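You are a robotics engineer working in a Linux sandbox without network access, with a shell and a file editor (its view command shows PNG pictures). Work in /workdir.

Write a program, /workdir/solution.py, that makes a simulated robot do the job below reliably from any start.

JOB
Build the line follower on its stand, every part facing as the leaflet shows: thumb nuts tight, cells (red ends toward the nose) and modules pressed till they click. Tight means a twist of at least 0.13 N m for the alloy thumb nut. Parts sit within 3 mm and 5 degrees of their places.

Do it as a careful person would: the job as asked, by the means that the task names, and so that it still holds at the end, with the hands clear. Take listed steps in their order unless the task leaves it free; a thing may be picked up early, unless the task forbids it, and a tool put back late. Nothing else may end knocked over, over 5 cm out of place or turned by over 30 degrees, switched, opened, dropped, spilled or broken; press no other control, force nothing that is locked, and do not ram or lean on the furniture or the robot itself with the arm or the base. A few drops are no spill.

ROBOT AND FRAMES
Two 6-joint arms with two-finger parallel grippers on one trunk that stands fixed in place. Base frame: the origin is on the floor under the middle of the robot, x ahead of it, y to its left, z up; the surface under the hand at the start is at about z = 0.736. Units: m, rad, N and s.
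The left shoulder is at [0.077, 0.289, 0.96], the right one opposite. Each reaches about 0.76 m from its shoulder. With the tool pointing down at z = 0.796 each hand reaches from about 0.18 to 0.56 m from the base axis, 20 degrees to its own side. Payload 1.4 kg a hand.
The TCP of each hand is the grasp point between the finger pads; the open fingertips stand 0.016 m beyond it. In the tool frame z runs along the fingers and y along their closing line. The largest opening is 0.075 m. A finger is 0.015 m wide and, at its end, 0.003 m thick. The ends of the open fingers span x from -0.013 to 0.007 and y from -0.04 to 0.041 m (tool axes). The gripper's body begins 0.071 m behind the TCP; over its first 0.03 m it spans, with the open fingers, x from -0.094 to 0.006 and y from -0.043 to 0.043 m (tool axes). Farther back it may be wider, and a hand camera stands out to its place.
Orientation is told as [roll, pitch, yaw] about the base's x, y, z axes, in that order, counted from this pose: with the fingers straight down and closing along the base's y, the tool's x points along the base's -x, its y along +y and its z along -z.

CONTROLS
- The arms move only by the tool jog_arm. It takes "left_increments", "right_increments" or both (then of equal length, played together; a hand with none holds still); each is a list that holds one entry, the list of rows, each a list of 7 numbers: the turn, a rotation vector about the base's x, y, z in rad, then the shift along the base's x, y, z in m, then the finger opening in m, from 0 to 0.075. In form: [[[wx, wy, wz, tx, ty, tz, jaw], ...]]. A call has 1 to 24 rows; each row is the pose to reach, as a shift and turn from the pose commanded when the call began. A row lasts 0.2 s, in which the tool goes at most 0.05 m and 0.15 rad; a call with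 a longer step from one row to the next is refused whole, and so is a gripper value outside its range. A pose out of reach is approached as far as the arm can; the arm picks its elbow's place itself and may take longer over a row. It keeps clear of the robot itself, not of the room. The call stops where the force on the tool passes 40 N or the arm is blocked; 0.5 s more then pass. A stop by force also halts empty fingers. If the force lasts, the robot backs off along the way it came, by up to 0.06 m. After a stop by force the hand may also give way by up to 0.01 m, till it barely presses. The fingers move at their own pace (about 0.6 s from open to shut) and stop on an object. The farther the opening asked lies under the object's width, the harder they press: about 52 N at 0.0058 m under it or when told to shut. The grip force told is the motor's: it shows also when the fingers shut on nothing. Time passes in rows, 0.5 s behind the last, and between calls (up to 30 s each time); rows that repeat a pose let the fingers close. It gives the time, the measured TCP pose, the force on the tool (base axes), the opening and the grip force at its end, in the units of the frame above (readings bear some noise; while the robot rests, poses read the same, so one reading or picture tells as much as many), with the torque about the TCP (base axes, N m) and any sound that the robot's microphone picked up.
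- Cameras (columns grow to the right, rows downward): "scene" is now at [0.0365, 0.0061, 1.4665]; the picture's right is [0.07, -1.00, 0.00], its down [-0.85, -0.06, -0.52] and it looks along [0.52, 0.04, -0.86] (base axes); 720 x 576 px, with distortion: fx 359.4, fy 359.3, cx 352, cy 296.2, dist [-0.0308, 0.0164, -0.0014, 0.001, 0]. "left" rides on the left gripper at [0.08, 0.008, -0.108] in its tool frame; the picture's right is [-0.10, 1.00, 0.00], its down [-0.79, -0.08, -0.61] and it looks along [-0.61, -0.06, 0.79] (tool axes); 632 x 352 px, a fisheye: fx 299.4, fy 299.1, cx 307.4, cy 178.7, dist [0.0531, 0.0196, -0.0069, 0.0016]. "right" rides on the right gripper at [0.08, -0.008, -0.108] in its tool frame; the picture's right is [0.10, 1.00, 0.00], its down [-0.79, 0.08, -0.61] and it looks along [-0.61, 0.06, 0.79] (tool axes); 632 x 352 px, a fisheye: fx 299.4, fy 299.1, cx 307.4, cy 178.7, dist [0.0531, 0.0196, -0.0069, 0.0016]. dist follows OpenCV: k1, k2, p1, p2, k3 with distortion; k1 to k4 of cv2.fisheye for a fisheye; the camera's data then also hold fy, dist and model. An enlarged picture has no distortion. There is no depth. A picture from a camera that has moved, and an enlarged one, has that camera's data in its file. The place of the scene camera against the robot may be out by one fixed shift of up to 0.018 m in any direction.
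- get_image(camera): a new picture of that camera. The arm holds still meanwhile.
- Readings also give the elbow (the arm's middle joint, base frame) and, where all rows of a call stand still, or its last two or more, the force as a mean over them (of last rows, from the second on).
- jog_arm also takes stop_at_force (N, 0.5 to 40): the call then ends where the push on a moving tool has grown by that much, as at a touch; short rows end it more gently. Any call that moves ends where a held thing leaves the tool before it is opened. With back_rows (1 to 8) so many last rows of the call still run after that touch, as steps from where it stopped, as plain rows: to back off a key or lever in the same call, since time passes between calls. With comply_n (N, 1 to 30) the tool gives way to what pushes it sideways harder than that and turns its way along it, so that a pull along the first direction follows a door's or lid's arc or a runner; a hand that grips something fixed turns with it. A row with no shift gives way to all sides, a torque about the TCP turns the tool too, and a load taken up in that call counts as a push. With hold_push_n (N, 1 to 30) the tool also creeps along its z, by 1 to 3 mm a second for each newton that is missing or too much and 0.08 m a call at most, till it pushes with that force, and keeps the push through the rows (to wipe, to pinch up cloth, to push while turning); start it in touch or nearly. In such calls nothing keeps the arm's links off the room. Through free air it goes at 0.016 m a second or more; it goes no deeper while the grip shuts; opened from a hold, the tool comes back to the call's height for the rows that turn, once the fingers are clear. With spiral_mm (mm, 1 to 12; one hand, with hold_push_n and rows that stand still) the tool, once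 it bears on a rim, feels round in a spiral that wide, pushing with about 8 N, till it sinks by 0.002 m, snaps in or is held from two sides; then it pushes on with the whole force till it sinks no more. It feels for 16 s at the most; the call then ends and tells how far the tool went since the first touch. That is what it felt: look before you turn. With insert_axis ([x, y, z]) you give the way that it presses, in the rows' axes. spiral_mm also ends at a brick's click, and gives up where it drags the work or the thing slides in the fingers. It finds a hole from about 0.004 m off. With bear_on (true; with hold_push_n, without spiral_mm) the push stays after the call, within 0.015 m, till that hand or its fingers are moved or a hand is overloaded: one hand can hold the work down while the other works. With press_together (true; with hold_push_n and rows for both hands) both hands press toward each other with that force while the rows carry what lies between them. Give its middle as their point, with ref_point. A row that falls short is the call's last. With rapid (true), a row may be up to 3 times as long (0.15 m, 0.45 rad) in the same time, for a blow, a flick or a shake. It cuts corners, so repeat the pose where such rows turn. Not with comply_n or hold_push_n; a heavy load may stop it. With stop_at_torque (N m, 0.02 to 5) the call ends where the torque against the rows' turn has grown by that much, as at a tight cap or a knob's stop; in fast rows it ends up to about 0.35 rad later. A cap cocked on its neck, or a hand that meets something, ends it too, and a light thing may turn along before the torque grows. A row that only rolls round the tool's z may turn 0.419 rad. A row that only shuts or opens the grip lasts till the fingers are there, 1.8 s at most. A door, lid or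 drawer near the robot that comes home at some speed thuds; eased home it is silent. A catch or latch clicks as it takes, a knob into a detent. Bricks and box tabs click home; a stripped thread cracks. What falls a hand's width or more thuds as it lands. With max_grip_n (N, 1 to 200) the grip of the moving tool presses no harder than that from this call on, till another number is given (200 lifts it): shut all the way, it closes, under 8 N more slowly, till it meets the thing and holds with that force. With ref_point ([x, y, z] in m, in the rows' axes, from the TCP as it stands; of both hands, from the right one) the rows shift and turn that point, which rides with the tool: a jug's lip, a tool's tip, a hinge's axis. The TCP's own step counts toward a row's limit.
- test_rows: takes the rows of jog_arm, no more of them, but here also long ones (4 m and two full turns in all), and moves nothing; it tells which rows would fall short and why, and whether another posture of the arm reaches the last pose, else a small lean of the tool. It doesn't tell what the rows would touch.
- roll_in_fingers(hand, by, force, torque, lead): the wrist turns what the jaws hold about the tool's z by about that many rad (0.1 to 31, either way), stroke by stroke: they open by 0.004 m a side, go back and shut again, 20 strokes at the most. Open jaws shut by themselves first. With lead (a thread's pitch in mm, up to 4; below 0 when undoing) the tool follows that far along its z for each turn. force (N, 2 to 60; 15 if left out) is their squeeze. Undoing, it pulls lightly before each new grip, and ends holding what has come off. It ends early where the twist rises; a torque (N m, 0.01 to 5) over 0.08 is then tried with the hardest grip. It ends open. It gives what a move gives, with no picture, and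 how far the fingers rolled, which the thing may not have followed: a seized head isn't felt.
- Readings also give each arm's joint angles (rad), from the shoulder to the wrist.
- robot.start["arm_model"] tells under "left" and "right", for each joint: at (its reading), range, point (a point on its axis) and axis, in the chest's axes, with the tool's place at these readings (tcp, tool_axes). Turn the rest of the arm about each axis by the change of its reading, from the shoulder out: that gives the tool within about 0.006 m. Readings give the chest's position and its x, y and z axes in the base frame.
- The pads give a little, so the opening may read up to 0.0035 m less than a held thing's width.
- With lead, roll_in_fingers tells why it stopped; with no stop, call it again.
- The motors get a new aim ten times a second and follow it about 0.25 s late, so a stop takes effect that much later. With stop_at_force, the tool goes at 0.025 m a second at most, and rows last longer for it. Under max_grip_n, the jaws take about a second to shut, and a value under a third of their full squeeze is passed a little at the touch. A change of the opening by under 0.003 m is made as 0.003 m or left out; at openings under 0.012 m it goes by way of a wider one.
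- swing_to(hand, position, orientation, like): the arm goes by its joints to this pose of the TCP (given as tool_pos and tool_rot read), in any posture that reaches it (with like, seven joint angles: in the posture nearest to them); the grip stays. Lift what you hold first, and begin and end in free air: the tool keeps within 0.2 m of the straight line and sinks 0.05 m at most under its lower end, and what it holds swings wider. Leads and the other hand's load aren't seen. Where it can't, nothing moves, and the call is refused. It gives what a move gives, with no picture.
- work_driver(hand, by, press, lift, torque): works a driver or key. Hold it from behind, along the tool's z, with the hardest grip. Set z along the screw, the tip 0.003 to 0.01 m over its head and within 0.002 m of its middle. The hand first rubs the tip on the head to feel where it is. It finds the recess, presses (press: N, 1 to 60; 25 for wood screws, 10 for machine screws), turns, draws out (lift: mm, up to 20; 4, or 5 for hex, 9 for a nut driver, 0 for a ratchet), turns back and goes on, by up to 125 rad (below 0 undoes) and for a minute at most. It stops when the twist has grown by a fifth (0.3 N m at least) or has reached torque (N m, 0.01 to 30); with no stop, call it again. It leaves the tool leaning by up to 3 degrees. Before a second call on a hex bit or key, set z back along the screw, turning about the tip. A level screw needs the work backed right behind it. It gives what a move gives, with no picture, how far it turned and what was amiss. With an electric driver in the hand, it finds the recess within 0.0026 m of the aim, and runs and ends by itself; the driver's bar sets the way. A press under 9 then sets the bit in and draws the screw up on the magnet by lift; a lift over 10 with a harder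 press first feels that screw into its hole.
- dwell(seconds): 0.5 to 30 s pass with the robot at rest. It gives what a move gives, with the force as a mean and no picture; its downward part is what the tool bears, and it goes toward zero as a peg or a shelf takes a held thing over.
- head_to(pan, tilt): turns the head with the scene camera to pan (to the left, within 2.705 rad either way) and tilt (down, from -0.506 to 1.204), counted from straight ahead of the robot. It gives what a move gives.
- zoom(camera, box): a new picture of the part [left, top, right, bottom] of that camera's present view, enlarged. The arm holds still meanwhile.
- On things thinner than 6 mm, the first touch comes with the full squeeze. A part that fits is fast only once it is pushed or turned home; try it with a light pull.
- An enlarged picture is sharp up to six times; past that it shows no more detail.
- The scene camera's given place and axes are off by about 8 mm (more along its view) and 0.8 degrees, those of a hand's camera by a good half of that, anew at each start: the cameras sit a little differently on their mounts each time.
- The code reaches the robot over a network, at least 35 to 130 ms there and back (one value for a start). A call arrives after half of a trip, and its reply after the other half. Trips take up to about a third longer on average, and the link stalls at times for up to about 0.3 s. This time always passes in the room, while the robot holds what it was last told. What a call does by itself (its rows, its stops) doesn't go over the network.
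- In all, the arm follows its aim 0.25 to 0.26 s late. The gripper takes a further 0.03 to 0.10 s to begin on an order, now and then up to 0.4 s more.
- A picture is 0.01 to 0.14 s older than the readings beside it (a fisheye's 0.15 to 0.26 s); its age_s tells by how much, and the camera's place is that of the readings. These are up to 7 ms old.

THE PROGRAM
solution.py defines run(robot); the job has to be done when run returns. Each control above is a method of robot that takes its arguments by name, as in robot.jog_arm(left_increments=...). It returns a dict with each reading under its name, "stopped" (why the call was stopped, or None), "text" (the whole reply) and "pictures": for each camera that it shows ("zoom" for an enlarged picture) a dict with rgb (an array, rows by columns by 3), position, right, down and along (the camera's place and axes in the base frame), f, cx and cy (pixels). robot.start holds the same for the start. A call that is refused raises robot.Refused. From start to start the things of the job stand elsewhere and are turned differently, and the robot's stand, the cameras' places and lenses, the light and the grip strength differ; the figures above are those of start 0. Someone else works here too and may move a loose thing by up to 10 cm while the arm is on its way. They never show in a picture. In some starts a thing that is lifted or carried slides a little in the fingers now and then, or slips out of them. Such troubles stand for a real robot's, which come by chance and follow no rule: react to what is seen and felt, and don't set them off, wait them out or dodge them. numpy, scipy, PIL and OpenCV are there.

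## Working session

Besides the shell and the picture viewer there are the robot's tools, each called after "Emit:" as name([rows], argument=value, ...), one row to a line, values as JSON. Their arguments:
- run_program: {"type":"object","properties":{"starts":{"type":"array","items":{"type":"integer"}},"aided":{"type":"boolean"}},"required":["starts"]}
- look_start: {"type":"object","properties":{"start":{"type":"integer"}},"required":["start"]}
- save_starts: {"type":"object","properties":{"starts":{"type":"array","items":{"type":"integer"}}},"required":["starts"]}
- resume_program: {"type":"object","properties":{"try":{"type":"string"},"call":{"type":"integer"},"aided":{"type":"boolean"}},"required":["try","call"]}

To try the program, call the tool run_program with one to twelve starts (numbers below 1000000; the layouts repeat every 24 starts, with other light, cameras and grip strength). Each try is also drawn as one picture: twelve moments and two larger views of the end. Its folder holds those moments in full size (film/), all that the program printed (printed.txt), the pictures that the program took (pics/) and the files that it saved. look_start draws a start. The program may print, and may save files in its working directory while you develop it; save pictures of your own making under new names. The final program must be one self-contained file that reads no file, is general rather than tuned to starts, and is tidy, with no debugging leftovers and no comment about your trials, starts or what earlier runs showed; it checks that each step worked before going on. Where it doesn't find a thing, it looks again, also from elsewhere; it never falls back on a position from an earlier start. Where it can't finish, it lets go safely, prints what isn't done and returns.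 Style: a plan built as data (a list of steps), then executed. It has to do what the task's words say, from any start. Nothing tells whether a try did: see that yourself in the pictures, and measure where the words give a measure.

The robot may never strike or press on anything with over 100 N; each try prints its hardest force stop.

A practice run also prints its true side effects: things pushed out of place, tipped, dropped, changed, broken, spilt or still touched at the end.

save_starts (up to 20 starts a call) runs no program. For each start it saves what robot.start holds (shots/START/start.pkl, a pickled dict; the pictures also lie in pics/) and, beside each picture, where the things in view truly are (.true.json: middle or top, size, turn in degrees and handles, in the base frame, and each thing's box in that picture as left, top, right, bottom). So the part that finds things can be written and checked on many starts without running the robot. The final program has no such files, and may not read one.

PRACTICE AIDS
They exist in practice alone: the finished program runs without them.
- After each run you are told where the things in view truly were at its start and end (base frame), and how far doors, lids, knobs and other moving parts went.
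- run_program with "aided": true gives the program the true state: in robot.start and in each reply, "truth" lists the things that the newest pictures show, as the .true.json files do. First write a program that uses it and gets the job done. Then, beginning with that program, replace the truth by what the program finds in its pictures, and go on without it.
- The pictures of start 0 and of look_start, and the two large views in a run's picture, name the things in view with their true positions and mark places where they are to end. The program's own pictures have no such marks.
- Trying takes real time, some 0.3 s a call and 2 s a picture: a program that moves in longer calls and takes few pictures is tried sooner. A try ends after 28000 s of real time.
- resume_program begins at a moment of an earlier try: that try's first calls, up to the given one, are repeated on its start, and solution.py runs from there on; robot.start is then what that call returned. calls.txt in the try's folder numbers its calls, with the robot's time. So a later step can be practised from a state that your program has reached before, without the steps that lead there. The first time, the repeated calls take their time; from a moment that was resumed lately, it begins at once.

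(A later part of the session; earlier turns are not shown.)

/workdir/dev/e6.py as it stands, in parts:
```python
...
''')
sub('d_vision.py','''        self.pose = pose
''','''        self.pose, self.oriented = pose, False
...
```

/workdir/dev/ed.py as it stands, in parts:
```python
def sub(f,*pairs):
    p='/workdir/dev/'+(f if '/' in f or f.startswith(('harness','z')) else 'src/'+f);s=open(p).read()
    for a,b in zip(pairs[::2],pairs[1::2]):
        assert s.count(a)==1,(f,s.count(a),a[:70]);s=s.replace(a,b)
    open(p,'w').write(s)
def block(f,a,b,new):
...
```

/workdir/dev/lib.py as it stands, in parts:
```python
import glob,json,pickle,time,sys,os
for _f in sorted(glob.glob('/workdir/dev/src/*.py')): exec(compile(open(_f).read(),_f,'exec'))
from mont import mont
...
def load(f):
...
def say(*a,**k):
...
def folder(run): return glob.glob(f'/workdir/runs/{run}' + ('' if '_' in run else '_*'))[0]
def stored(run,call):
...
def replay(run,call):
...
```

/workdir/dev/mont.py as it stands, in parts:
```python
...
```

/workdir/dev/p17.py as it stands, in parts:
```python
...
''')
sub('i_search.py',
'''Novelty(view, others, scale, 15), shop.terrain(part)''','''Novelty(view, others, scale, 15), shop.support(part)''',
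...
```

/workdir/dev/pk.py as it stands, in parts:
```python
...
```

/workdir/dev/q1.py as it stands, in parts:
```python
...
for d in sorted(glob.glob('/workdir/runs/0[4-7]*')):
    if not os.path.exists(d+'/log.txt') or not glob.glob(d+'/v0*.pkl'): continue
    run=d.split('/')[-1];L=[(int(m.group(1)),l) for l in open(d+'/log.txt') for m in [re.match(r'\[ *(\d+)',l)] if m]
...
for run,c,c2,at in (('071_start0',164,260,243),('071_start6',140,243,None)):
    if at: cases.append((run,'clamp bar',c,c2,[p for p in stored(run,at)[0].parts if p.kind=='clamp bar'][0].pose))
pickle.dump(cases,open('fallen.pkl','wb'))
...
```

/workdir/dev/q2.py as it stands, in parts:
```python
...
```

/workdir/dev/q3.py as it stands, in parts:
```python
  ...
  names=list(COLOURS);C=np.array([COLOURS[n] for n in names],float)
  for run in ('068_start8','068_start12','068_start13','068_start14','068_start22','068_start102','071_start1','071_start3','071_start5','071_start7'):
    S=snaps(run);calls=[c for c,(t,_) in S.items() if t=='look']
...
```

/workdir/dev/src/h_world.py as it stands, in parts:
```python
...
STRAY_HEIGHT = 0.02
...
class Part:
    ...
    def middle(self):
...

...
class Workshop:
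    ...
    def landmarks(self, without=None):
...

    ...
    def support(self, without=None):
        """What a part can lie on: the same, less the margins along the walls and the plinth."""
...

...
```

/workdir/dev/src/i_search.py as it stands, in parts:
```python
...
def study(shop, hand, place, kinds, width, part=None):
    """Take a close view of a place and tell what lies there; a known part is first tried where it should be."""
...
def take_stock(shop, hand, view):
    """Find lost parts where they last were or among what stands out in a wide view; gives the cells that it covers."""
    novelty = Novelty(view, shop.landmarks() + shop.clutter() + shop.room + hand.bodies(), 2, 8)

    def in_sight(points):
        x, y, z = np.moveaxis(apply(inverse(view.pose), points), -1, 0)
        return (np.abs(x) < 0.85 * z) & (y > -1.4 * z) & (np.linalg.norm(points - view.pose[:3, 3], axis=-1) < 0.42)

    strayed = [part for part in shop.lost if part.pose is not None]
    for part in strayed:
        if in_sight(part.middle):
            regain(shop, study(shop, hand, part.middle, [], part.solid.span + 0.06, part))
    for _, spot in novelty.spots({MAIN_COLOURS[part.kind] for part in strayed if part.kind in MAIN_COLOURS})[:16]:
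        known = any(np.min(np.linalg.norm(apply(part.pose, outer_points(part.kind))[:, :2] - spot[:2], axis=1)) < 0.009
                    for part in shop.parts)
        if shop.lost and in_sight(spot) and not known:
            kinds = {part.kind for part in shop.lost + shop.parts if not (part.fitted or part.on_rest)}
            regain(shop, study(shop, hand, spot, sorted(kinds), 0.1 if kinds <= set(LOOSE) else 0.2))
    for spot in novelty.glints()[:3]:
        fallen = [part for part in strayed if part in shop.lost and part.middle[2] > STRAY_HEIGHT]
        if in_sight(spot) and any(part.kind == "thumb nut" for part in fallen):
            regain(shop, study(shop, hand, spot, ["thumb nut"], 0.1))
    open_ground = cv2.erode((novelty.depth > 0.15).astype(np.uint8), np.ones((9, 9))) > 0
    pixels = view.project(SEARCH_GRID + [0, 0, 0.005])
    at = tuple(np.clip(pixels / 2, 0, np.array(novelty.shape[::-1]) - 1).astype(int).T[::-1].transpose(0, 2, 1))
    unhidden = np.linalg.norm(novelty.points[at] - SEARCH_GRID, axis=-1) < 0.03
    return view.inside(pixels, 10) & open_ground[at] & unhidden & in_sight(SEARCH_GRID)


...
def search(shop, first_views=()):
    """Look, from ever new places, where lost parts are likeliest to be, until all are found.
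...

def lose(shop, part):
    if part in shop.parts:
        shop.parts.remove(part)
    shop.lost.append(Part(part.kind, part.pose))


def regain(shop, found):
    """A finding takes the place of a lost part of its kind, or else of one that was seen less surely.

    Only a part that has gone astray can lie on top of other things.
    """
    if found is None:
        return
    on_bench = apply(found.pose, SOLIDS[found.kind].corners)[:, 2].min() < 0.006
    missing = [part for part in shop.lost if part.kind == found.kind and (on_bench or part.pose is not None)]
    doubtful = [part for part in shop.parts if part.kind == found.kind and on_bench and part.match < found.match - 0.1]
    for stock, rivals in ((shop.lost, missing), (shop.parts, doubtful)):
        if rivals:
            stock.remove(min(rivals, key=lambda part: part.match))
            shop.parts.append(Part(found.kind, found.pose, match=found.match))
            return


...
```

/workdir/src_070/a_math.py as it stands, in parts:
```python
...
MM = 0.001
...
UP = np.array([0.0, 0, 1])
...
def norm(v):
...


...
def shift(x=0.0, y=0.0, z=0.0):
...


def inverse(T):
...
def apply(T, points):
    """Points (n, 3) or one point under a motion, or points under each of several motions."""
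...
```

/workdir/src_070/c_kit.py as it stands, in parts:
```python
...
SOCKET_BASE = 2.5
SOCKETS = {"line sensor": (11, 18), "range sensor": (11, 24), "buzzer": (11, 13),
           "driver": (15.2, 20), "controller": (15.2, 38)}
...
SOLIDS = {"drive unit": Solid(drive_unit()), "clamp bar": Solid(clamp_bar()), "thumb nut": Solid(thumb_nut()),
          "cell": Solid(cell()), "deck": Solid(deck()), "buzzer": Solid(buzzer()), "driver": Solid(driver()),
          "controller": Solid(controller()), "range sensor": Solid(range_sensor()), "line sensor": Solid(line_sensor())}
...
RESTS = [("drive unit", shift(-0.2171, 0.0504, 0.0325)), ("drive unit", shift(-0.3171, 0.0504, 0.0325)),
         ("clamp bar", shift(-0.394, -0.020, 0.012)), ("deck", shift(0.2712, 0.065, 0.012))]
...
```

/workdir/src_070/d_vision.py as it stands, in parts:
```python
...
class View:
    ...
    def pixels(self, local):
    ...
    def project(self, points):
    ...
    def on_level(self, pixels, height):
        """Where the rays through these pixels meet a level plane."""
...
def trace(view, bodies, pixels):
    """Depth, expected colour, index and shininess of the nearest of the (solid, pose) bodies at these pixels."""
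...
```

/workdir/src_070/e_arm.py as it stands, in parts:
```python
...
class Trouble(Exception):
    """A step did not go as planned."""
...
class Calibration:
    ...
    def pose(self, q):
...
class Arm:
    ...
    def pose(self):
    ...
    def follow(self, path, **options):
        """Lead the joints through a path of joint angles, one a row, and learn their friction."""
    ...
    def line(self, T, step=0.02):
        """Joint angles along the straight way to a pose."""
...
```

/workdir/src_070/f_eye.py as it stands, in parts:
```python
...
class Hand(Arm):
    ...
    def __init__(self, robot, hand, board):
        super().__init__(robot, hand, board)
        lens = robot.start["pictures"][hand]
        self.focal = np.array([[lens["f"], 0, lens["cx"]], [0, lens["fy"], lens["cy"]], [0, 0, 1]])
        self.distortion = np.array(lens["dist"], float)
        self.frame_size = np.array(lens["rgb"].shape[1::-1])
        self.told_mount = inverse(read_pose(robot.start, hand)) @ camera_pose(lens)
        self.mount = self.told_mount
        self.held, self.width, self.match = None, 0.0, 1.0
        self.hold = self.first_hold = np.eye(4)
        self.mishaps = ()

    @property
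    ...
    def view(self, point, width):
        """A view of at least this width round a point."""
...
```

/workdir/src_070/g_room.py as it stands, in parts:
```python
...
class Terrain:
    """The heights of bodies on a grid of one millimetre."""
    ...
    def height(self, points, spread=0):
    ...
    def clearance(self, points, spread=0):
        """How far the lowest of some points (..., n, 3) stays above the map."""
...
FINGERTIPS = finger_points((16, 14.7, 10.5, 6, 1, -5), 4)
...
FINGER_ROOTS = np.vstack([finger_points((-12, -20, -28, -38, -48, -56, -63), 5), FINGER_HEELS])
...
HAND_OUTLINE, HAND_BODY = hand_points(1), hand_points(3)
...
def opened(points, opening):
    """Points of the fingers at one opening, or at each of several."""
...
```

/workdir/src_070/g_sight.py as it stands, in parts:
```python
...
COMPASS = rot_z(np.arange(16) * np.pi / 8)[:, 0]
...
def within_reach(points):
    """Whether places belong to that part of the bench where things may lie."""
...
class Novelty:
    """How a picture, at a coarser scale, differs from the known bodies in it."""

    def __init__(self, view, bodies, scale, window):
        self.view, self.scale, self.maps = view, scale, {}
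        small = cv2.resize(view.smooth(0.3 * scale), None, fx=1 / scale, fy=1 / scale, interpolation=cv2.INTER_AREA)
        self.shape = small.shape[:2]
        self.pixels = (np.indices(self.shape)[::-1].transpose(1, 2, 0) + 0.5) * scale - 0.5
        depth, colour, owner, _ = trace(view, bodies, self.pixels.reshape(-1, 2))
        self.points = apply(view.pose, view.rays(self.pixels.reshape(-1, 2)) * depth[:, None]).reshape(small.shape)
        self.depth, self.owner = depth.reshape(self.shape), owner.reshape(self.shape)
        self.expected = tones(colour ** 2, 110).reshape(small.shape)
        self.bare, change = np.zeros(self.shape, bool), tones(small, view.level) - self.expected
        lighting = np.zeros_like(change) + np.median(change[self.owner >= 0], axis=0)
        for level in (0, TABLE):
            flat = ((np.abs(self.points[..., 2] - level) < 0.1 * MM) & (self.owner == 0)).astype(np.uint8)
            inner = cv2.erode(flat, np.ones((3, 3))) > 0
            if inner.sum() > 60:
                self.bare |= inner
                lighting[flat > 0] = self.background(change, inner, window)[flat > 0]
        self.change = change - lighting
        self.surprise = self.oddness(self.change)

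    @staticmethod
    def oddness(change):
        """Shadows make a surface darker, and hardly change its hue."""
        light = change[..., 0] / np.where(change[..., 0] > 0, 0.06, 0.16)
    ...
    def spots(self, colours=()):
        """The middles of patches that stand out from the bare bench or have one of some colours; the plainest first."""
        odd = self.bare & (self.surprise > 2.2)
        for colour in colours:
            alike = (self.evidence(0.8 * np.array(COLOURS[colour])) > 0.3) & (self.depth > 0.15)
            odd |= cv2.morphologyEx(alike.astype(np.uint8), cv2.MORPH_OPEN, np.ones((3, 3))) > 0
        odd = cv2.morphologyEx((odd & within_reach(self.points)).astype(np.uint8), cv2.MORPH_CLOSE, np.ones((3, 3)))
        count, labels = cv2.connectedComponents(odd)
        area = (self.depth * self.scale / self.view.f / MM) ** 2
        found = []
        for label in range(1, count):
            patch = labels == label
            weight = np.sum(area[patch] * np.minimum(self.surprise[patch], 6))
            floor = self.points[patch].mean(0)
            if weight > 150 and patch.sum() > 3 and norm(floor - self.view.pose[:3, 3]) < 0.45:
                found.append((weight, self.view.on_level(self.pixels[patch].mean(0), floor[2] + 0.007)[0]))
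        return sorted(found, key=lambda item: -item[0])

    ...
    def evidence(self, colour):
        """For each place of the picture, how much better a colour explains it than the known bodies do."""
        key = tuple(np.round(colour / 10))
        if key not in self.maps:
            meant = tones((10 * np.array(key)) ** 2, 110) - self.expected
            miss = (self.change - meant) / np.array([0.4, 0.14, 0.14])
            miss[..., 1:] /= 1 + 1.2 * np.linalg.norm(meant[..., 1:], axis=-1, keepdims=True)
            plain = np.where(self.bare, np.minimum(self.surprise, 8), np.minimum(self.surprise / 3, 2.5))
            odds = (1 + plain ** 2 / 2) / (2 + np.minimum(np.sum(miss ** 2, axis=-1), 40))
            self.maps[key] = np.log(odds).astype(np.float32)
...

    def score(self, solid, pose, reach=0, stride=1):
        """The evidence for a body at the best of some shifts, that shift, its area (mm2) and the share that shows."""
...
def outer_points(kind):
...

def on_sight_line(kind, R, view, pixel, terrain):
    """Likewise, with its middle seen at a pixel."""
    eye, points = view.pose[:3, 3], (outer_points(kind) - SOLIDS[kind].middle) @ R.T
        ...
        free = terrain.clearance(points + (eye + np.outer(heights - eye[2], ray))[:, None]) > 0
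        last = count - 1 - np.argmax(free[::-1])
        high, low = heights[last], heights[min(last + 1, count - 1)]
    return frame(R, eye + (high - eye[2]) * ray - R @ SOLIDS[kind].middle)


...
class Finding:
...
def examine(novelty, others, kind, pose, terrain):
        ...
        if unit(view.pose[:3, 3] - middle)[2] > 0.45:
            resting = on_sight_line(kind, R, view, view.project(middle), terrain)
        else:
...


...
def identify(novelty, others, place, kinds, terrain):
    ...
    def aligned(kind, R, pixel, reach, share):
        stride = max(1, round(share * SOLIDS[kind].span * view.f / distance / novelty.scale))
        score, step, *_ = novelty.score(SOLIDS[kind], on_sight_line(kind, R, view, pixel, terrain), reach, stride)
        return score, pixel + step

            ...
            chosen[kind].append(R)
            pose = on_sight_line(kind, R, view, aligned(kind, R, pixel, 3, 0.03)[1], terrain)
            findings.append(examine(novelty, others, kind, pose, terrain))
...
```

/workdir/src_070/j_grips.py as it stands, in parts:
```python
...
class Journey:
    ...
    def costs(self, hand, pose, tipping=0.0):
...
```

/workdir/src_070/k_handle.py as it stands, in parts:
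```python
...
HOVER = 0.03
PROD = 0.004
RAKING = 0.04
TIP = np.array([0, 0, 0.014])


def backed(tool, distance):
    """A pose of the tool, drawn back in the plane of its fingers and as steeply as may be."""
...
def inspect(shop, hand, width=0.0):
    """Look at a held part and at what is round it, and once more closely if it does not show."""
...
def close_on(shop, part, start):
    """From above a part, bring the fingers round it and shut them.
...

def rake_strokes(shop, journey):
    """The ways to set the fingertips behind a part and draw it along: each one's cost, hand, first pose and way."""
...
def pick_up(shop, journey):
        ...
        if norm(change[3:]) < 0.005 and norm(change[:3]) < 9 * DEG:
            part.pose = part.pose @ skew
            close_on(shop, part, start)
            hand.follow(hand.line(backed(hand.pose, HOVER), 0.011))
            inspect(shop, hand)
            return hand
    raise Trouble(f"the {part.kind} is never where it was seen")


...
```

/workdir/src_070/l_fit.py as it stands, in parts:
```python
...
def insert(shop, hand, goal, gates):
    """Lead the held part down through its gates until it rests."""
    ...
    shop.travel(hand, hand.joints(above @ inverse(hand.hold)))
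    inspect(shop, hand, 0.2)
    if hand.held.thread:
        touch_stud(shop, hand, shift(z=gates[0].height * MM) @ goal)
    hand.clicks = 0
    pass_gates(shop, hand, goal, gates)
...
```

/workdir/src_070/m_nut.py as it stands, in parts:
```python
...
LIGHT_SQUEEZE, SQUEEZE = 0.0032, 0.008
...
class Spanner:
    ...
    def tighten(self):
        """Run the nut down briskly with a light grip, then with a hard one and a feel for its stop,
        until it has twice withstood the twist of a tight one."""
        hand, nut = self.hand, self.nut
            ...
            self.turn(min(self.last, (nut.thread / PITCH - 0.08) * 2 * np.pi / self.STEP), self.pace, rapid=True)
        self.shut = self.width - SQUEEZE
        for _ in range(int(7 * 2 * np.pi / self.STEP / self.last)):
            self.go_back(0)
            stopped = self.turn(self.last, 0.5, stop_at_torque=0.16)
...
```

```bash
cd /workdir/dev; cat ed.py; cp -r src /workdir/src_071; cat > /tmp/e1.py <<'E'
import sys;sys.path.insert(0,'/workdir/dev')
from ed import *
sub('g_sight',
'''        depth, colour, owner, _ = trace(view, bodies, self.pixels.reshape(-1, 2))
        self.points''','''        depth, colour, owner, shiny = trace(view, bodies, self.pixels.reshape(-1, 2))
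        self.points''',
'''        self.surprise = self.oddness(self.change)
''','''        self.surprise = self.oddness(self.change)
        dull = (np.linalg.norm(self.expected[..., 1:], axis=-1) < 0.15) & ~shiny.reshape(self.shape)
        dull = (cv2.erode(dull.astype(np.uint8), np.ones((3, 3))) > 0) & within_reach(self.points) & ~self.bare
        self.tint = dull * (self.depth > 0.15) * np.clip((np.linalg.norm(self.change[..., 1:], axis=-1) - 0.1) / 0.07, 0, 5)
''',
'''            odd |= cv2.morphologyEx(alike.astype(np.uint8), cv2.MORPH_OPEN, np.ones((3, 3))) > 0
''','''            odd |= cv2.morphologyEx(alike.astype(np.uint8), cv2.MORPH_OPEN, np.ones((3, 3))) > 0
            odd |= alike & (self.tint > 0)
''',
'''                found.append((weight, self.view.on_level(self.pixels[patch].mean(0), floor[2] + 0.007)[0]))
''','''                level = np.percentile(self.points[patch, 2], 80) + 0.007
                found.append((weight, self.view.on_level(self.pixels[patch].mean(0), level)[0]))
''',
'''            plain = np.where(self.bare, np.minimum(self.surprise, 8), np.minimum(self.surprise / 3, 2.5))
            odds = (1 + plain ** 2 / 2)''','''            plain = np.where(self.bare, np.minimum(self.surprise, 8), np.minimum(self.surprise / 3, 2.5))
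            odds = (1 + np.maximum(plain, self.tint) ** 2 / 2)''',
'''def on_sight_line(kind, R, view, pixel, terrain):
    """Likewise, with its middle seen at a pixel."""''','''def on_sight_line(kind, R, view, pixel, terrain, level):
    """Likewise, with its middle seen at a pixel; if it could rest at several heights, at the one nearest a level."""''',
'''        last = count - 1 - np.argmax(free[::-1])
''','''        rests = np.flatnonzero(free & ~np.r_[free[1:], False])
        last = min(rests, key=lambda k: abs(heights[k] - level), default=count - 1)
''',
'view.project(middle), terrain)','view.project(middle), terrain, middle[2])',
'''        score, step, *_ = novelty.score(SOLIDS[kind], on_sight_line(kind, R, view, pixel, terrain), reach, stride)
''','''        pose = on_sight_line(kind, R, view, pixel, terrain, place[2])
        score, step, *_ = novelty.score(SOLIDS[kind], pose, reach, stride)
''',
'aligned(kind, R, pixel, 3, 0.03)[1], terrain)','aligned(kind, R, pixel, 3, 0.03)[1], terrain, place[2])')
sub('i_search','if shop.lost and in_sight(spot) and not known:','if shop.lost and in_sight(spot) and (spot[2] > STRAY_HEIGHT or not known):')
E
python /tmp/e1.py; python q2.py
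```

```text
def sub(f,*pairs):
    p='/workdir/dev/'+(f if '/' in f or f.startswith(('harness','z')) else 'src/'+f);s=open(p).read()
    for a,b in zip(pairs[::2],pairs[1::2]):
        assert s.count(a)==1,(f,s.count(a),a[:70]);s=s.replace(a,b)
    open(p,'w').write(s)
def block(f,a,b,new):
    p='/workdir/dev/src/'+f;s=open(p).read();i=s.index(a);k=s.index(b,i) if b else len(s)
    open(p,'w').write(s[:i]+new+s[k:])
071_start5 943 [(245, array([96., 65.,  7.]))]
071_start5 946 [(325, array([-149.,   20.,    7.]))]
071_start3 1060 [(512, array([92., 53.,  7.])), (171, array([ 94., -59.,   7.]))]
071_start0 166 [(282, array([195.,  63.,   7.])), (281, array([  15., -199.,   -5.])), (260, array([88., 65.,  7.])), (239, array([ 91., -56.,   7.])), (223, array([-185., -102.,    7.])), (217, array([75., 83.,  7.])), (155, array([414., -21.,   7.])), (153, array([364., -36.,   7.]))]
071_start6 142 [(606, array([ -74., -112.,    7.])), (352, array([195.,  61.,   7.])), (242, array([317., -33.,   7.]))]
071_start1 294 [(332, array([87., 49.,  7.])), (310, array([ 93., -58.,   7.])), (267, array([10., 39.,  7.])), (180, array([-177.,  -59.,    7.])), (180, array([51., 39.,  7.])), (175, array([196.,  75.,   7.])), (154, array([-16., -98.,   7.]))]Traceback (most recent call last):
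  File "/tmp/e1.py", line 3, in <module>
    sub('g_sight',
    ~~~^^^^^^^^^^^
    '''        depth, colour, owner, _ = trace(view, bodies, self.pixels.reshape(-1, 2))
    ^^^^^^^^^^^^^^^^^^^^^^^^^^^^^^^^^^^^^^^^^^^^^^^^^^^^^^^^^^^^^^^^^^^^^^^^^^^^^^^^^^^^
    ...<30 lines>...
    ''',
    ^^^^
    'aligned(kind, R, pixel, 3, 0.03)[1], terrain)','aligned(kind, R, pixel, 3, 0.03)[1], terrain, place[2])')
    ^^^^^^^^^^^^^^^^^^^^^^^^^^^^^^^^^^^^^^^^^^^^^^^^^^^^^^^^^^^^^^^^^^^^^^^^^^^^^^^^^^^^^^^^^^^^^^^^^^^^^^^^^^
  File "/workdir/dev/ed.py", line 2, in sub
    p='/workdir/dev/'+(f if '/' in f or f.startswith(('harness','z')) else 'src/'+f);s=open(p).read()
                                                                                       ~~~~^^^
FileNotFoundError: [Errno 2] No such file or directory: '/workdir/dev/src/g_sight'
```

View /workdir/pics/m1.png

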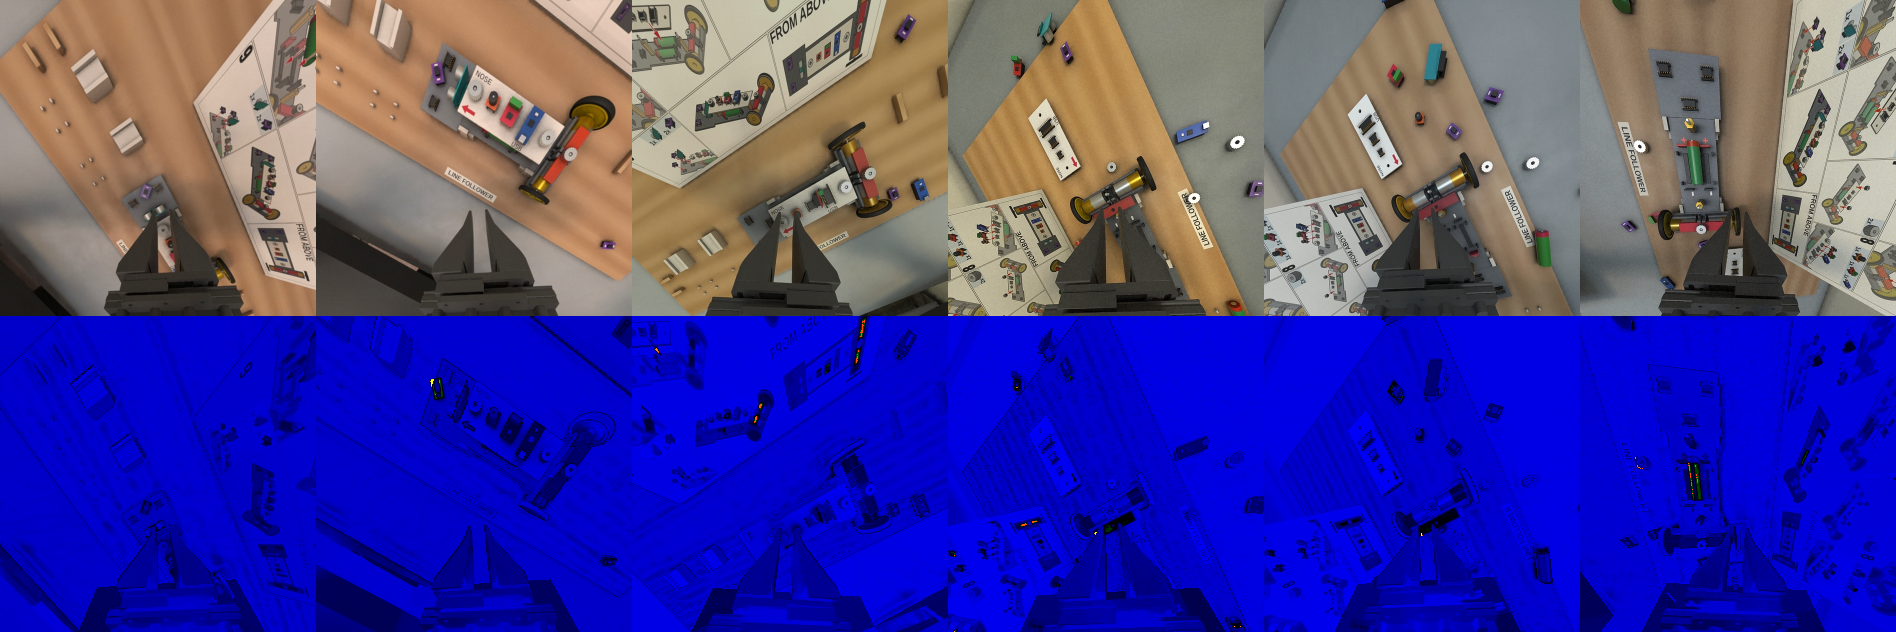

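```bash
cd /workdir/dev; sed -i "s/sub('g_sight'/sub('g_sight.py'/; s/sub('i_search'/sub('i_search.py'/" /tmp/e1.py; python /tmp/e1.py && python q2.py
```

```text
071_start5 943 [(245, array([96., 65.,  7.]))]
071_start5 946 [(1892, array([-119.,    6.,   31.])), (325, array([-149.,   20.,    7.]))]
071_start3 1060 [(537, array([26.,  1., 64.])), (512, array([92., 53.,  7.])), (171, array([ 94., -59.,   7.]))]
071_start0 166 [(6696, array([87., -3., 31.])), (282, array([195.,  63.,   7.])), (281, array([  15., -199.,   -5.])), (260, array([88., 65.,  7.])), (239, array([ 91., -56.,   7.])), (223, array([-185., -102.,    7.])), (217, array([75., 83.,  7.])), (155, array([414., -21.,   7.]))]
071_start6 142 [(7974, array([88., -0., 31.])), (606, array([ -74., -112.,    7.])), (352, array([195.,  61.,   7.])), (242, array([317., -33.,   7.]))]
071_start1 294 [(7691, array([ 6., -3., 31.])), (332, array([87., 49.,  7.])), (310, array([ 93., -58.,   7.])), (267, array([10., 39.,  7.])), (180, array([-177.,  -59.,    7.])), (180, array([51., 39.,  7.])), (175, array([196.,  75.,   7.])), (154, array([-16., -98.,   7.]))]
```

```bash
cd /workdir/dev; nproc; sed -i "s#sorted(glob.glob('/workdir/dev/src/\*.py'))#sorted(glob.glob(os.environ.get('SRC','/workdir/dev/src')+'/*.py'))#" lib.py; cat > q5.py <<'E'
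from lib import *
def go(run,call,place,kind,part=False):
    shop,hand=replay(run,call);t=time.time()
    shop.parts=[p for p in shop.parts if not(p.kind==kind and not p.fitted and not p.on_rest and abs(p.middle[1])<.06 and abs(p.middle[0])<.14)]
    kinds={p.kind for p in shop.lost+shop.parts if not(p.fitted or p.on_rest)}|{kind}
    f=study(shop,hand,np.array(place)*MM,sorted(kinds),.1)
    print(run,call,kind,f and (f.kind,(apply(f.pose,SOLIDS[f.kind].middle)/MM).round(),int(np.degrees(np.arccos(f.pose[2,2]))),round(f.match,2),int(f.evidence),int(f.area)),round(time.time()-t))
for c in (944,947,989,1123,1143,1347): go('071_start5',c,(-119,6,31),'line sensor')
for c in (1061,1124,1149,1352): go('071_start3',c,(26,1,64),'driver')
for c in (167,168,173,197,205,218,235): go('071_start0',c,(87,-3,31),'clamp bar')
for c in (143,): go('071_start6',c,(88,0,31),'clamp bar')
for c in (295,296,297): go('071_start1',c,(6,-3,31),'cell')
E
python q5.py
```

```text
2
071_start5 944 line sensor None 0
071_start5 947 line sensor ('line sensor', array([-120.,    5.,   31.]), 0, np.float64(0.69), 380, 535) 1
071_start5 989 line sensor None 1
071_start5 1123 line sensor ('line sensor', array([-121.,    1.,   31.]), 0, np.float64(0.71), 399, 548) 2
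071_start5 1143 line sensor None 0
071_start5 1347 line sensor ('line sensor', array([-121.,    1.,   30.]), 0, np.float64(0.7), 286, 433) 1
071_start3 1061 driver ('driver', array([24.,  4., 73.]), 79, np.float64(0.58), 121, 292) 3
071_start3 1124 driver ('driver', array([26.,  2., 70.]), 70, np.float64(0.74), 168, 449) 8
071_start3 1149 driver ('driver', array([27.,  5., 68.]), 71, np.float64(0.82), 471, 561) 7
071_start3 1352 driver ('driver', array([26.,  3., 70.]), 70, np.float64(0.72), 121, 427) 6
071_start0 167 clamp bar ('clamp bar', array([86., 11., 29.]), 174, np.float64(0.64), 1222, 1143) 6
071_start0 168 clamp bar ('clamp bar', array([87., 11., 29.]), 174, np.float64(0.62), 1147, 1069) 6
071_start0 173 clamp bar None 12
071_start0 197 clamp bar None 5
071_start0 205 clamp bar None 10
071_start0 218 clamp bar ('clamp bar', array([88.,  8., 34.]), 154, np.float64(0.5), 1698, 1313) 8
071_start0 235 clamp bar ('clamp bar', array([87., 10., 29.]), 175, np.float64(0.95), 1686, 1690) 7
071_start6 143 clamp bar ('clamp bar', array([87.,  8., 37.]), 41, np.float64(0.57), 1294, 1272) 6
071_start1 295 cell ('cell', array([ 4., -0., 43.]), 7, np.float64(0.8), 1431, 1299) 2
071_start1 296 cell None 2
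071_start1 297 cell None 5
```

```bash
cd /workdir/dev; rm -rf /tmp/src_new; cp -r src /tmp/src_new; cat > q4.py <<'E'
from lib import *
import re,random
random.seed(1);out={}
for run in ('068_start8','068_start12','068_start13','068_start14','068_start22','068_start102','071_start1','071_start3','071_start4','071_start5','071_start7'):
    L=[(int(m.group(1)),np.array(m.group(2).split(),float)*MM) for l in open(folder(run)+'/log.txt') for m in [re.match(r'\[ *(\d+).*?study \[(.*?)\]',l)] if m]
    near=[x for x in L if abs(x[1][0])<.42 and abs(x[1][1])<.11]
    for c,place in random.sample(near,min(len(near),22)):
        shop,hand=replay(run,c)
        part=next((p for p in shop.parts+shop.lost if p.pose is not None and norm(p.middle-place)<1e-4),None)
        kinds=[] if part in shop.lost else sorted({o.kind for o in [part,*shop.lost]}) if part else sorted({p.kind for p in shop.lost+shop.parts if not(p.fitted or p.on_rest)})
        f=study(shop,hand,place,kinds,.1,part)
        out[run,c]=(place,part and part.kind,f and (f.kind,f.pose,f.match))
pickle.dump(out,open(sys.argv[1],'wb'))
E
(SRC=/workdir/src_071 python q4.py /tmp/old.pkl > /tmp/o.txt 2>&1 &) ; SRC=/tmp/src_new python q4.py /tmp/new.pkl; sleep 20; cat /tmp/o.txt; cat > q6.py <<'E'
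from lib import *
a,b=(pickle.load(open(f,'rb')) for f in ('/tmp/old.pkl','/tmp/new.pkl'))
def s(f): return f and (f[0],(apply(f[1],SOLIDS[f[0]].middle)/MM).round(1),int(np.degrees(np.arccos(np.clip(f[1][2,2],-1,1)))),round(float(f[2]),2))
same=0
for k in a:
    x,y=a[k][2],b[k][2]
    if (x is None and y is None) or (x and y and x[0]==y[0] and norm(s(x)[1]-s(y)[1])<1): same+=1
    else: print(k,(a[k][0]/MM).round(),a[k][1],s(x),s(y))
print(same,len(a))
E
python q6.py
```

```text
217 217
```

```bash
cd /workdir/dev; head -2 lib.py; ls /workdir/src_071 | head -20 | tr '\n' ' '; grep -c tint /workdir/src_071/g_sight.py /tmp/src_new/g_sight.py; python - <<'E'
import pickle,numpy as np
a,b=(pickle.load(open(f,'rb')) for f in ('/tmp/old.pkl','/tmp/new.pkl'))
d=[np.abs(a[k][2][1]-b[k][2][1]).max() for k in a if a[k][2]]
print(len(d),sum(x>1e-9 for x in d),np.sort(d)[-5:])
E
```

```text
import glob,json,pickle,time,sys,os
for _f in sorted(glob.glob(os.environ.get('SRC','/workdir/dev/src')+'/*.py')): exec(compile(open(_f).read(),_f,'exec'))
a_math.py b_solid.py c_kit.py d_vision.py e_arm.py f_eye.py g_room.py g_sight.py h_world.py i_search.py j_grips.py k_handle.py l_fit.py m_nut.py n_plan.py /workdir/src_071/g_sight.py:0
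/tmp/src_new/g_sight.py:3
131 6 [0.00020774 0.00033752 0.00346831 0.00531295 0.0192302 ]
```

```bash
cd /workdir/dev; cat > h10.py <<'E'
import re,glob,sys
n=0
for d in sorted(sum((glob.glob(f'/workdir/runs/{p}*') for p in sys.argv[1:]),[])):
    try: L=open(d+'/log.txt').read().splitlines()
    except: continue
    out=[];last=None;step=None
    for l in L:
        m=re.search(r'STEP (\d+)',l);step=m.group(1) if m else step
        m=re.match(r'\[ *(\d+).*look (\S+) (\d+)',l)
        if m: last=(int(m.group(1)),float(m.group(2)),int(m.group(3)))
        if re.search('line up|seen  |rubbed|touched|bedded',l):
            n+=1
            if last[1]<=.45 or last[2]<=12: out.append((step,*last))
    if out: print(d[-14:],len(out),out[:6])
print(n)
E
python h10.py 05 06 071
```

```text
ns/066_start13 2 [('6', 418, 0.68, 9), ('6', 422, 0.53, 7)]
ns/066_start14 2 [('6', 298, 0.52, 9), ('6', 301, 0.6, 10)]
ns/068_start13 3 [('6', 350, 0.61, 7), ('6', 355, 0.64, 8), ('6', 357, 0.61, 8)]
ns/068_start14 1 [('6', 350, 0.54, 9)]
s/071_start179 213 [('0', 133, 0.08, 36), ('0', 138, 0.13, 52), ('0', 148, 0.15, 58), ('0', 150, 0.14, 57), ('0', 152, 0.14, 54), ('0', 155, 0.12, 50)]
2507
```

```bash
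cd /workdir/dev; cat > h11.py <<'E'
import re,glob,sys
R=[]
for d in sorted(sum((glob.glob(f'/workdir/runs/{p}*') for p in sys.argv[1:]),[])):
    try: L=open(d+'/log.txt').read().splitlines()
    except: continue
    armed=False;step=None
    for l in L:
        m=re.search(r'STEP (\d+)',l);step=m.group(1) if m else step
        if re.search(r'stop \S+ True',l): armed=True
        if 'TROUBLE' in l: armed=False
        m=re.match(r'\[ *(\d+).*look (\S+) (\d+)',l)
        if m and armed: armed=False;R.append((float(m.group(2)),int(m.group(3)),d[-12:],step,int(m.group(1))))
R=[r for r in R if '179' not in r[2]]
print(len(R),sorted(R)[:6],sorted(R,key=lambda r:r[1])[:6])
E
python h11.py 05 06 071
```

```text
645 [(0.52, 22, '/066_start13', '6', 416), (0.56, 20, '/068_start13', '6', 348), (0.57, 24, '/068_start14', '6', 348), (0.59, 287, '/050_start74', '5', 253), (0.6, 73, 's/071_start3', '6', 540), (0.61, 448, '/050_start94', '6', 382)] [(0.56, 20, '/068_start13', '6', 348), (0.52, 22, '/066_start13', '6', 416), (0.57, 24, '/068_start14', '6', 348), (0.66, 27, '/066_start14', '6', 296), (0.93, 44, '/050_start73', '6', 305), (0.77, 50, '/050_start74', '6', 278)]
```

```bash
cd /workdir/dev; grep -n "oriented" src/*.py harness.py z2.py; sed -n 13,30p src/d_vision.py; cat z10.py; sed -n 8,60p z2.py
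```

```text
src/d_vision.py:21:        self.pose, self.oriented = pose, False
src/f_eye.py:181:        view.oriented = fit.match > 0.45 and fit.support > (12 if reach < 0.05 * view.f else 120)
src/f_eye.py:182:        if view.oriented:
src/i_search.py:95:    if not view.oriented and len(hand.calibration.sightings) < 3:
class View:
    """A distortion-free picture, with its camera's pose in the frame of the board."""

    def __init__(self, picture, pose):
        self.rgb = np.ascontiguousarray(picture["rgb"])
        self.f = float(picture["f"])
        self.centre = np.array([picture["cx"], picture["cy"]], float) - 0.5
        self.size = np.array(self.rgb.shape[1::-1])
        self.pose, self.oriented = pose, False
        self.level = float(self.rgb.mean()) + 5
        self._smooth = {}

    def smooth(self, sigma):
        """The blurred picture in linear light."""
        if sigma not in self._smooth:
            self._smooth[sigma] = cv2.GaussianBlur(self.rgb.astype(np.float32) ** 2, (0, 0), sigma)
        return self._smooth[sigma]

def experiment(robot):
    shop = restore(BLOB); step = PLAN[14]
    hand = next(h for h in shop.hands if h.held)
    pose = nearest_likeness(step.kind, seat_of(shop, step), hand.load)
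    pose, arrived, opening = Journey(shop, hand.held, seat_of(shop, step)).next_stop(hand)
    insert(shop, hand, pose, step.gates)
    press_home(shop, hand, pose, step.gates)
    print('clicks', hand.clicks)
    part = let_go(shop, hand, opening); part.on_chassis = True
    withdraw(hand)
    print(sits(shop, hand, part, pose))
def do_steps(shop, steps, tries=7):
    globals()['TRIES'] = tries
    fails = 0
    for i in steps:
        step = PLAN[i]; t0 = REC.t; c0 = REC.calls
        say('=== STEP', i, step.name)
        if attempt(shop, partial(carry_out, step=step)):
            print('FAILED at step', i); fails += 1
            if i in (0, 1, 2, 6) or fails > 2 or attempt(shop, recover): break
        if getattr(shop, 'true', None) is not None: truth_report(shop, shop.true, [step.kind, 'chassis'])
        say('done', i, round(REC.t - t0), 's', REC.calls - c0, 'calls')
        checkpoint(f'after{i}', shop)
    attempt(shop, stand_clear)
def begin(robot):
    globals()['TRIES'] = 3
    if BLOB:
        shop = restore(BLOB)
        have = [p.kind for p in shop.parts + shop.lost + [h.held for h in shop.hands if h.held]]
        shop.lost += [Part(k, None) for k in set(LOOSE) for _ in range(LOOSE.count(k) - have.count(k))]
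        if any(h.held for h in shop.hands): recover(shop)
        search(shop)
        return shop
    true = true_board(robot.start['truth']) if any(t['name'] == 'clamp bar' for t in robot.start.get('truth', [])) and any(t['name'] == 'upper deck' for t in robot.start['truth']) else None
    shop = Workshop(robot); shop.true = true
    assert not (attempt(shop, learn_mounts) or attempt(shop, find_parts))
    say('PARTS', *[f'{p.kind[:4]} {np.round(p.middle / MM)}' for p in shop.parts[4:]], 'LOST', *[p.kind for p in shop.lost])
    checkpoint('ready', shop)
    attempt(shop, bring_forward)
    checkpoint('cleared', shop)
    return shop
```

```bash
cd /workdir/dev; cat > /tmp/e2.py <<'E'
import sys;sys.path.insert(0,'/workdir/dev')
from ed import *
sub('d_vision.py','self.pose, self.oriented = pose, False','self.pose = pose')
sub('f_eye.py','view.oriented = fit','self.oriented = fit','if view.oriented:','if self.oriented:',
    '        self.mishaps = ()\n','        self.mishaps, self.oriented = (), False\n')
sub('i_search.py','if not view.oriented and','if not hand.oriented and')
sub('l_fit.py','''    inspect(shop, hand, 0.2)
''','''    inspect(shop, hand, 0.2)
    if not hand.oriented:
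        raise Trouble(f"the seat of the {hand.held.kind} is not where it should be")
''')
sub('m_nut.py','''        self.shut = self.width - SQUEEZE
        for _ in range(int(7 * 2 * np.pi / self.STEP / self.last)):
''','''        for stroke in range(int(7 * 2 * np.pi / self.STEP / self.last)):
            self.shut = self.width - SQUEEZE if stroke < 4 else 0
''','''then with a hard one and a feel for its stop,
        until it has twice withstood the twist of a tight one."""''','''then with a hard one and a feel for its stop,
        until it has twice withstood the twist of a tight one. If that takes long, the pads slip: squeeze harder."""''')
sub('k_handle.py','''def rake_strokes(shop, journey):''','''def way_out(shop, hand):
    """The shortest free level way that takes a gripped part out from under whatever overhangs it."""
    load = apply(hand.load, outer_points(hand.held.kind))
    fingers = apply(hand.pose, np.vstack([opened(np.vstack([FINGERTIPS, FINGER_ROOTS]), hand.width), HAND_OUTLINE]))
    ways = np.multiply.outer(np.arange(0, 40, 3) * MM, COMPASS)
    points = np.vstack([load, fingers]) + ways[..., None, :]
    covered = shop.support().height(points, 2) > points[..., 2] + OVERHANG
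    blocked = np.logical_or.accumulate(np.any(covered & ~covered[0], axis=-1))
    return next(iter(ways[~blocked & ~covered[..., :len(load)].any(-1)]), np.zeros(3))


def lift(shop, hand, strayed):
    way = way_out(shop, hand) if strayed else np.zeros(3)
    if way.any():
        say('WAY OUT', hand.held.kind, way / MM)  #D
        hand.follow(hand.line(shift(*way + MM * UP) @ hand.pose, 0.004))
    hand.follow(hand.line(shift(z=HOVER) @ hand.pose, 0.011))
    inspect(shop, hand)


def rake_strokes(shop, journey):''',
'''            part.pose = part.pose @ skew
            close_on(shop, part, start)
            hand.follow(hand.line(backed(hand.pose, HOVER), 0.011))
            inspect(shop, hand)
''','''            part.pose, loose = part.pose @ skew, not (part.on_rest or part.on_chassis)
            close_on(shop, part, start)
            lift(shop, hand, way_out(shop, hand) * loose)
''','''RAKING = 0.04
''','''RAKING = 0.04
OVERHANG = 0.004
''','''def lift(shop, hand, strayed):
    way = way_out(shop, hand) if strayed else np.zeros(3)
    if way.any():
        say('WAY OUT', hand.held.kind, way / MM)  #D
        hand.follow(hand.line(shift(*way + MM * UP) @ hand.pose, 0.004))
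''','''def lift(shop, hand, aside):
    if aside.any():
        say('WAY OUT', hand.held.kind, aside / MM)  #D
        hand.follow(hand.line(shift(*aside + MM * UP) @ hand.pose, 0.004))
''')
sub('g_sight.py','''        self.tint = dull * (self.depth > 0.15) * np.clip((np.linalg.norm(self.change[..., 1:], axis=-1) - 0.1) / 0.07, 0, 5)
''','''        hue = np.linalg.norm(self.change[..., 1:], axis=-1)
        self.tint = np.where(dull & (self.depth > 0.15), np.clip((hue - 0.1) / 0.07, 0, 5), 0)
''','''differs from the known bodies in it."""''','''differs from the known bodies in it.

    On the bare bench any change is a surprise; elsewhere little but a tint on a colourless surface is.
    """''')
E
python /tmp/e2.py; cat > q7.py <<'E'
from lib import *
import re
for d in sorted(glob.glob('/workdir/runs/068*')+glob.glob('/workdir/runs/071*')):
    run=d.split('/')[-1];have=sorted(int(f[-8:-4]) for f in glob.glob(d+'/v[0-9]*.pkl'));n=0
    for l in open(d+'/log.txt'):
        if 'gripped' in l:
            c=int(re.match(r'\[ *(\d+)',l).group(1));c=next(h for h in have if h>c)
            shop,hand,_=stored(run,c)
            if not hand.held: continue
            shop.bench=B=globals().get('B') or Terrain(shop.fixtures)
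            if any(k==hand.held.kind and norm(p[:3,3]-hand.held.pose[:3,3])<.008 for k,p in RESTS): continue
            class H: held=hand.held;load=hand.held.pose;pose=hand.held.pose@inverse(hand.hold);width=hand.width
            w=way_out(shop,H);n+=1
            pts=apply(H.load,outer_points(H.held.kind));cov=np.sum(shop.support().height(pts,2)>pts[:,2]+.004)
            if cov: print(run,c,H.held.kind,(H.held.middle/MM).round(),cov,(w/MM).round())
    print(run,n)
E
python q7.py
```

```text
068_start102 17
068_start12 18
068_start13 815 line sensor [-114.  -30.   32.] 8 [  0. -18.   0.]
068_start13 868 line sensor [-114.  -30.   32.] 8 [  0. -18.   0.]
068_start13 22
068_start14 16
068_start15 21
068_start173 16
068_start22 320 cell [-206.  -71.    8.] 4 [-3.  1.  0.]
068_start22 21
068_start8 343 cell [-207.  -71.    7.] 4 [-3.  1.  0.]
068_start8 22
071_start0 80 drive unit [114. -41.  37.] 63 [0. 0. 0.]
071_start0 130 drive unit [-220.  157.   22.] 1 [ 2. -2.  0.]
071_start0 3
071_start1 156 clamp bar [ -1. -62.   2.] 8 [-12.  -0.   0.]
071_start1 369 cell [-211.  -72.    8.] 3 [-3.  1.  0.]
071_start1 466 deck [29. 33. 47.] 25 [0. 0. 0.]
071_start1 728 driver [ 120. -141.    1.] 15 [ 2. -2.  0.]
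071_start1 25
071_start179 112 drive unit [-159.   63.   32.] 9 [-3. -0.  0.]
071_start179 11
071_start3 538 deck [161.  37.  45.] 5 [-2.  2.  0.]
071_start3 31
071_start4 100 drive unit [114. -44.  43.] 8 [0. 0. 0.]
071_start4 148 drive unit [64. 41. 36.] 10 [-3.  1.  0.]
071_start4 412 cell [-206.  -71.    8.] 2 [-3.  1.  0.]
071_start4 472 deck [161.  40.  44.] 10 [-3. -0.  0.]
071_start4 34
071_start5 415 deck [18. 58. 30.] 7 [-6. -2.  0.]
071_start5 1377 line sensor [-121.    1.   31.] 2 [ 3. -1.  0.]
071_start5 33
071_start6 108 drive unit [67. 43. 38.] 2 [-3. -0.  0.]
071_start6 2
071_start7 392 cell [-206.  -71.    8.] 4 [-3.  1.  0.]
071_start7 451 cell [-87. -77.   8.] 40 [ 4. -4.  0.]
071_start7 514 deck [222.  67.  16.] 4 [-2.  2.  0.]
071_start7 32
```

```bash
cd /workdir/dev; cat > /tmp/e3.py <<'E'
import sys;sys.path.insert(0,'/workdir/dev')
from ed import *
block('k_handle.py','def way_out(','def rake_strokes','''def way_out(shop, hand):
    """The shortest free level way that takes a gripped part out from under the chassis or any other raised thing."""
    load = apply(hand.load, outer_points(hand.held.kind))
    fingers = apply(hand.pose, np.vstack([opened(np.vstack([FINGERTIPS, FINGER_ROOTS]), hand.width), HAND_OUTLINE]))
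    ways = np.multiply.outer(np.arange(0, 46, 3) * MM, COMPASS)
    points = np.vstack([load, fingers]) + ways[..., None, :] + OVERHANG * UP
    covered = shop.support().height(points, 1) > points[..., 2]
    blocked = np.logical_or.accumulate(np.any(covered & ~covered[0], axis=-1))
    clear = Terrain(shop.landmarks()[1:]).clearance(points[..., :len(load), :], 6) > 0
    return next(iter(ways[clear & ~blocked]), np.zeros(3))


def lift(shop, hand):
    aside = way_out(shop, hand) if on_bench(hand.held) else np.zeros(3)
    if aside.any():
        say('WAY OUT', hand.held.kind, aside / MM)  #D
        hand.follow(hand.line(shift(*aside + MM * UP) @ hand.pose, 0.004))
    hand.follow(hand.line(shift(z=HOVER) @ hand.pose, 0.011))
    inspect(shop, hand)


''')
sub('k_handle.py','''            part.pose, loose = part.pose @ skew, not (part.on_rest or part.on_chassis)
''','''            part.pose = part.pose @ skew
''','lift(shop, hand, way_out(shop, hand) * loose)','lift(shop, hand)')
sub('i_search.py','''    on_bench = apply(found.pose, SOLIDS[found.kind].corners)[:, 2].min() < 0.006
    missing = [part for part in shop.lost if part.kind == found.kind and (on_bench or part.pose is not None)]
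    doubtful = [part for part in shop.parts if part.kind == found.kind and on_bench and part.match < found.match - 0.1]
''','''    low = on_bench(found)
    missing = [part for part in shop.lost if part.kind == found.kind and (low or part.pose is not None)]
    doubtful = [part for part in shop.parts if part.kind == found.kind and low and part.match < found.match - 0.1]
''','''def lose(shop, part):''','''def on_bench(part):
    return apply(part.pose, SOLIDS[part.kind].corners)[:, 2].min() < 0.006


def lose(shop, part):''')
E
python /tmp/e3.py; sed -i 's/if any(k==hand.held.kind and norm.*$/if not on_bench(hand.held): continue/; s/if cov: print/if w.any() or Terrain(shop.landmarks()[1:]).clearance(pts,6)<-.004: print/' q7.py; python q7.py | grep '\['
```

```text
071_start1 156 clamp bar [ -1. -62.   2.] 8 [0. 0. 0.]
071_start179 112 drive unit [-159.   63.   32.] 9 [-6.  2.  0.]
071_start3 538 deck [161.  37.  45.] 5 [-0.  9.  0.]
071_start4 148 drive unit [64. 41. 36.] 10 [-2.  6.  0.]
071_start4 472 deck [161.  40.  44.] 10 [-0.  3.  0.]
071_start5 187 clamp bar [20. 61. 17.] 0 [-3. -0.  0.]
071_start5 415 deck [18. 58. 30.] 7 [-42.  -0.   0.]
071_start6 108 drive unit [67. 43. 38.] 2 [-4.  4.  0.]
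071_start7 451 cell [-87. -77.   8.] 40 [ 3. -8.  0.]
071_start7 514 deck [222.  67.  16.] 4 [ 3. -0.  0.]
071_start7 562 thumb nut [146.  28.   6.] 0 [ 6. -0.  0.]
```

```bash
cd /workdir/dev; cat > /tmp/e4.py <<'E'
import sys;sys.path.insert(0,'/workdir/dev')
from ed import *
sub('k_handle.py','''    clear = Terrain(shop.landmarks()[1:]).clearance(points[..., :len(load), :], 6) > 0
    return next(iter(ways[clear & ~blocked]), np.zeros(3))
''','''    raised, costs = Terrain(shop.landmarks()[1:]), np.linalg.norm(ways, axis=-1)
    for margin, price in ((2, 0.05), (7, 0.01)):
        costs += price * (raised.clearance(points[..., :len(load), :], margin) < 0)
    return ways[~blocked][costs[~blocked].argmin()]
''','"""The shortest free level way','"""A short, free and level way')
E
python /tmp/e4.py; python q7.py | grep '\['; cat z3.py; ls ../runs/071_start179/cp*
```

```text
071_start1 156 clamp bar [ -1. -62.   2.] 8 [ 0. -0.  0.]
071_start179 112 drive unit [-159.   63.   32.] 9 [-9. -0.  0.]
071_start3 151 drive unit [ 47. -53.  31.] 0 [-1. -3.  0.]
071_start3 538 deck [161.  37.  45.] 5 [-0.  9.  0.]
071_start4 148 drive unit [64. 41. 36.] 10 [-3.  8.  0.]
071_start4 472 deck [161.  40.  44.] 10 [-0.  6.  0.]
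071_start5 187 clamp bar [20. 61. 17.] 0 [-4. -4.  0.]
071_start5 415 deck [18. 58. 30.] 7 [-6. -2.  0.]
071_start6 108 drive unit [67. 43. 38.] 2 [-2.  6.  0.]
071_start7 451 cell [-87. -77.   8.] 40 [ 0. -9.  0.]
071_start7 514 deck [222.  67.  16.] 4 [ 3. -0.  0.]
071_start7 562 thumb nut [146.  28.   6.] 0 [ 6. -0.  0.]
def experiment(robot):
    shop = begin(robot)
    do_steps(shop, [i for i, step in enumerate(PLAN) if not fitted_in(shop, step)])
../runs/071_start179/cp_0068_ready.pkl
../runs/071_start179/cp_0083_cleared.pkl
../runs/071_start179/cp_0096_held.pkl
../runs/071_start179/cp_0129_held.pkl
../runs/071_start179/cp_0284_held.pkl
../runs/071_start179/cp_0356_held.pkl
../runs/071_start179/cp_0446_held.pkl
../runs/071_start179/cp_0529_held.pkl
../runs/071_start179/cp_0620_held.pkl
../runs/071_start179/cp_0722_held.pkl
../runs/071_start179/cp_0807_held.pkl
```

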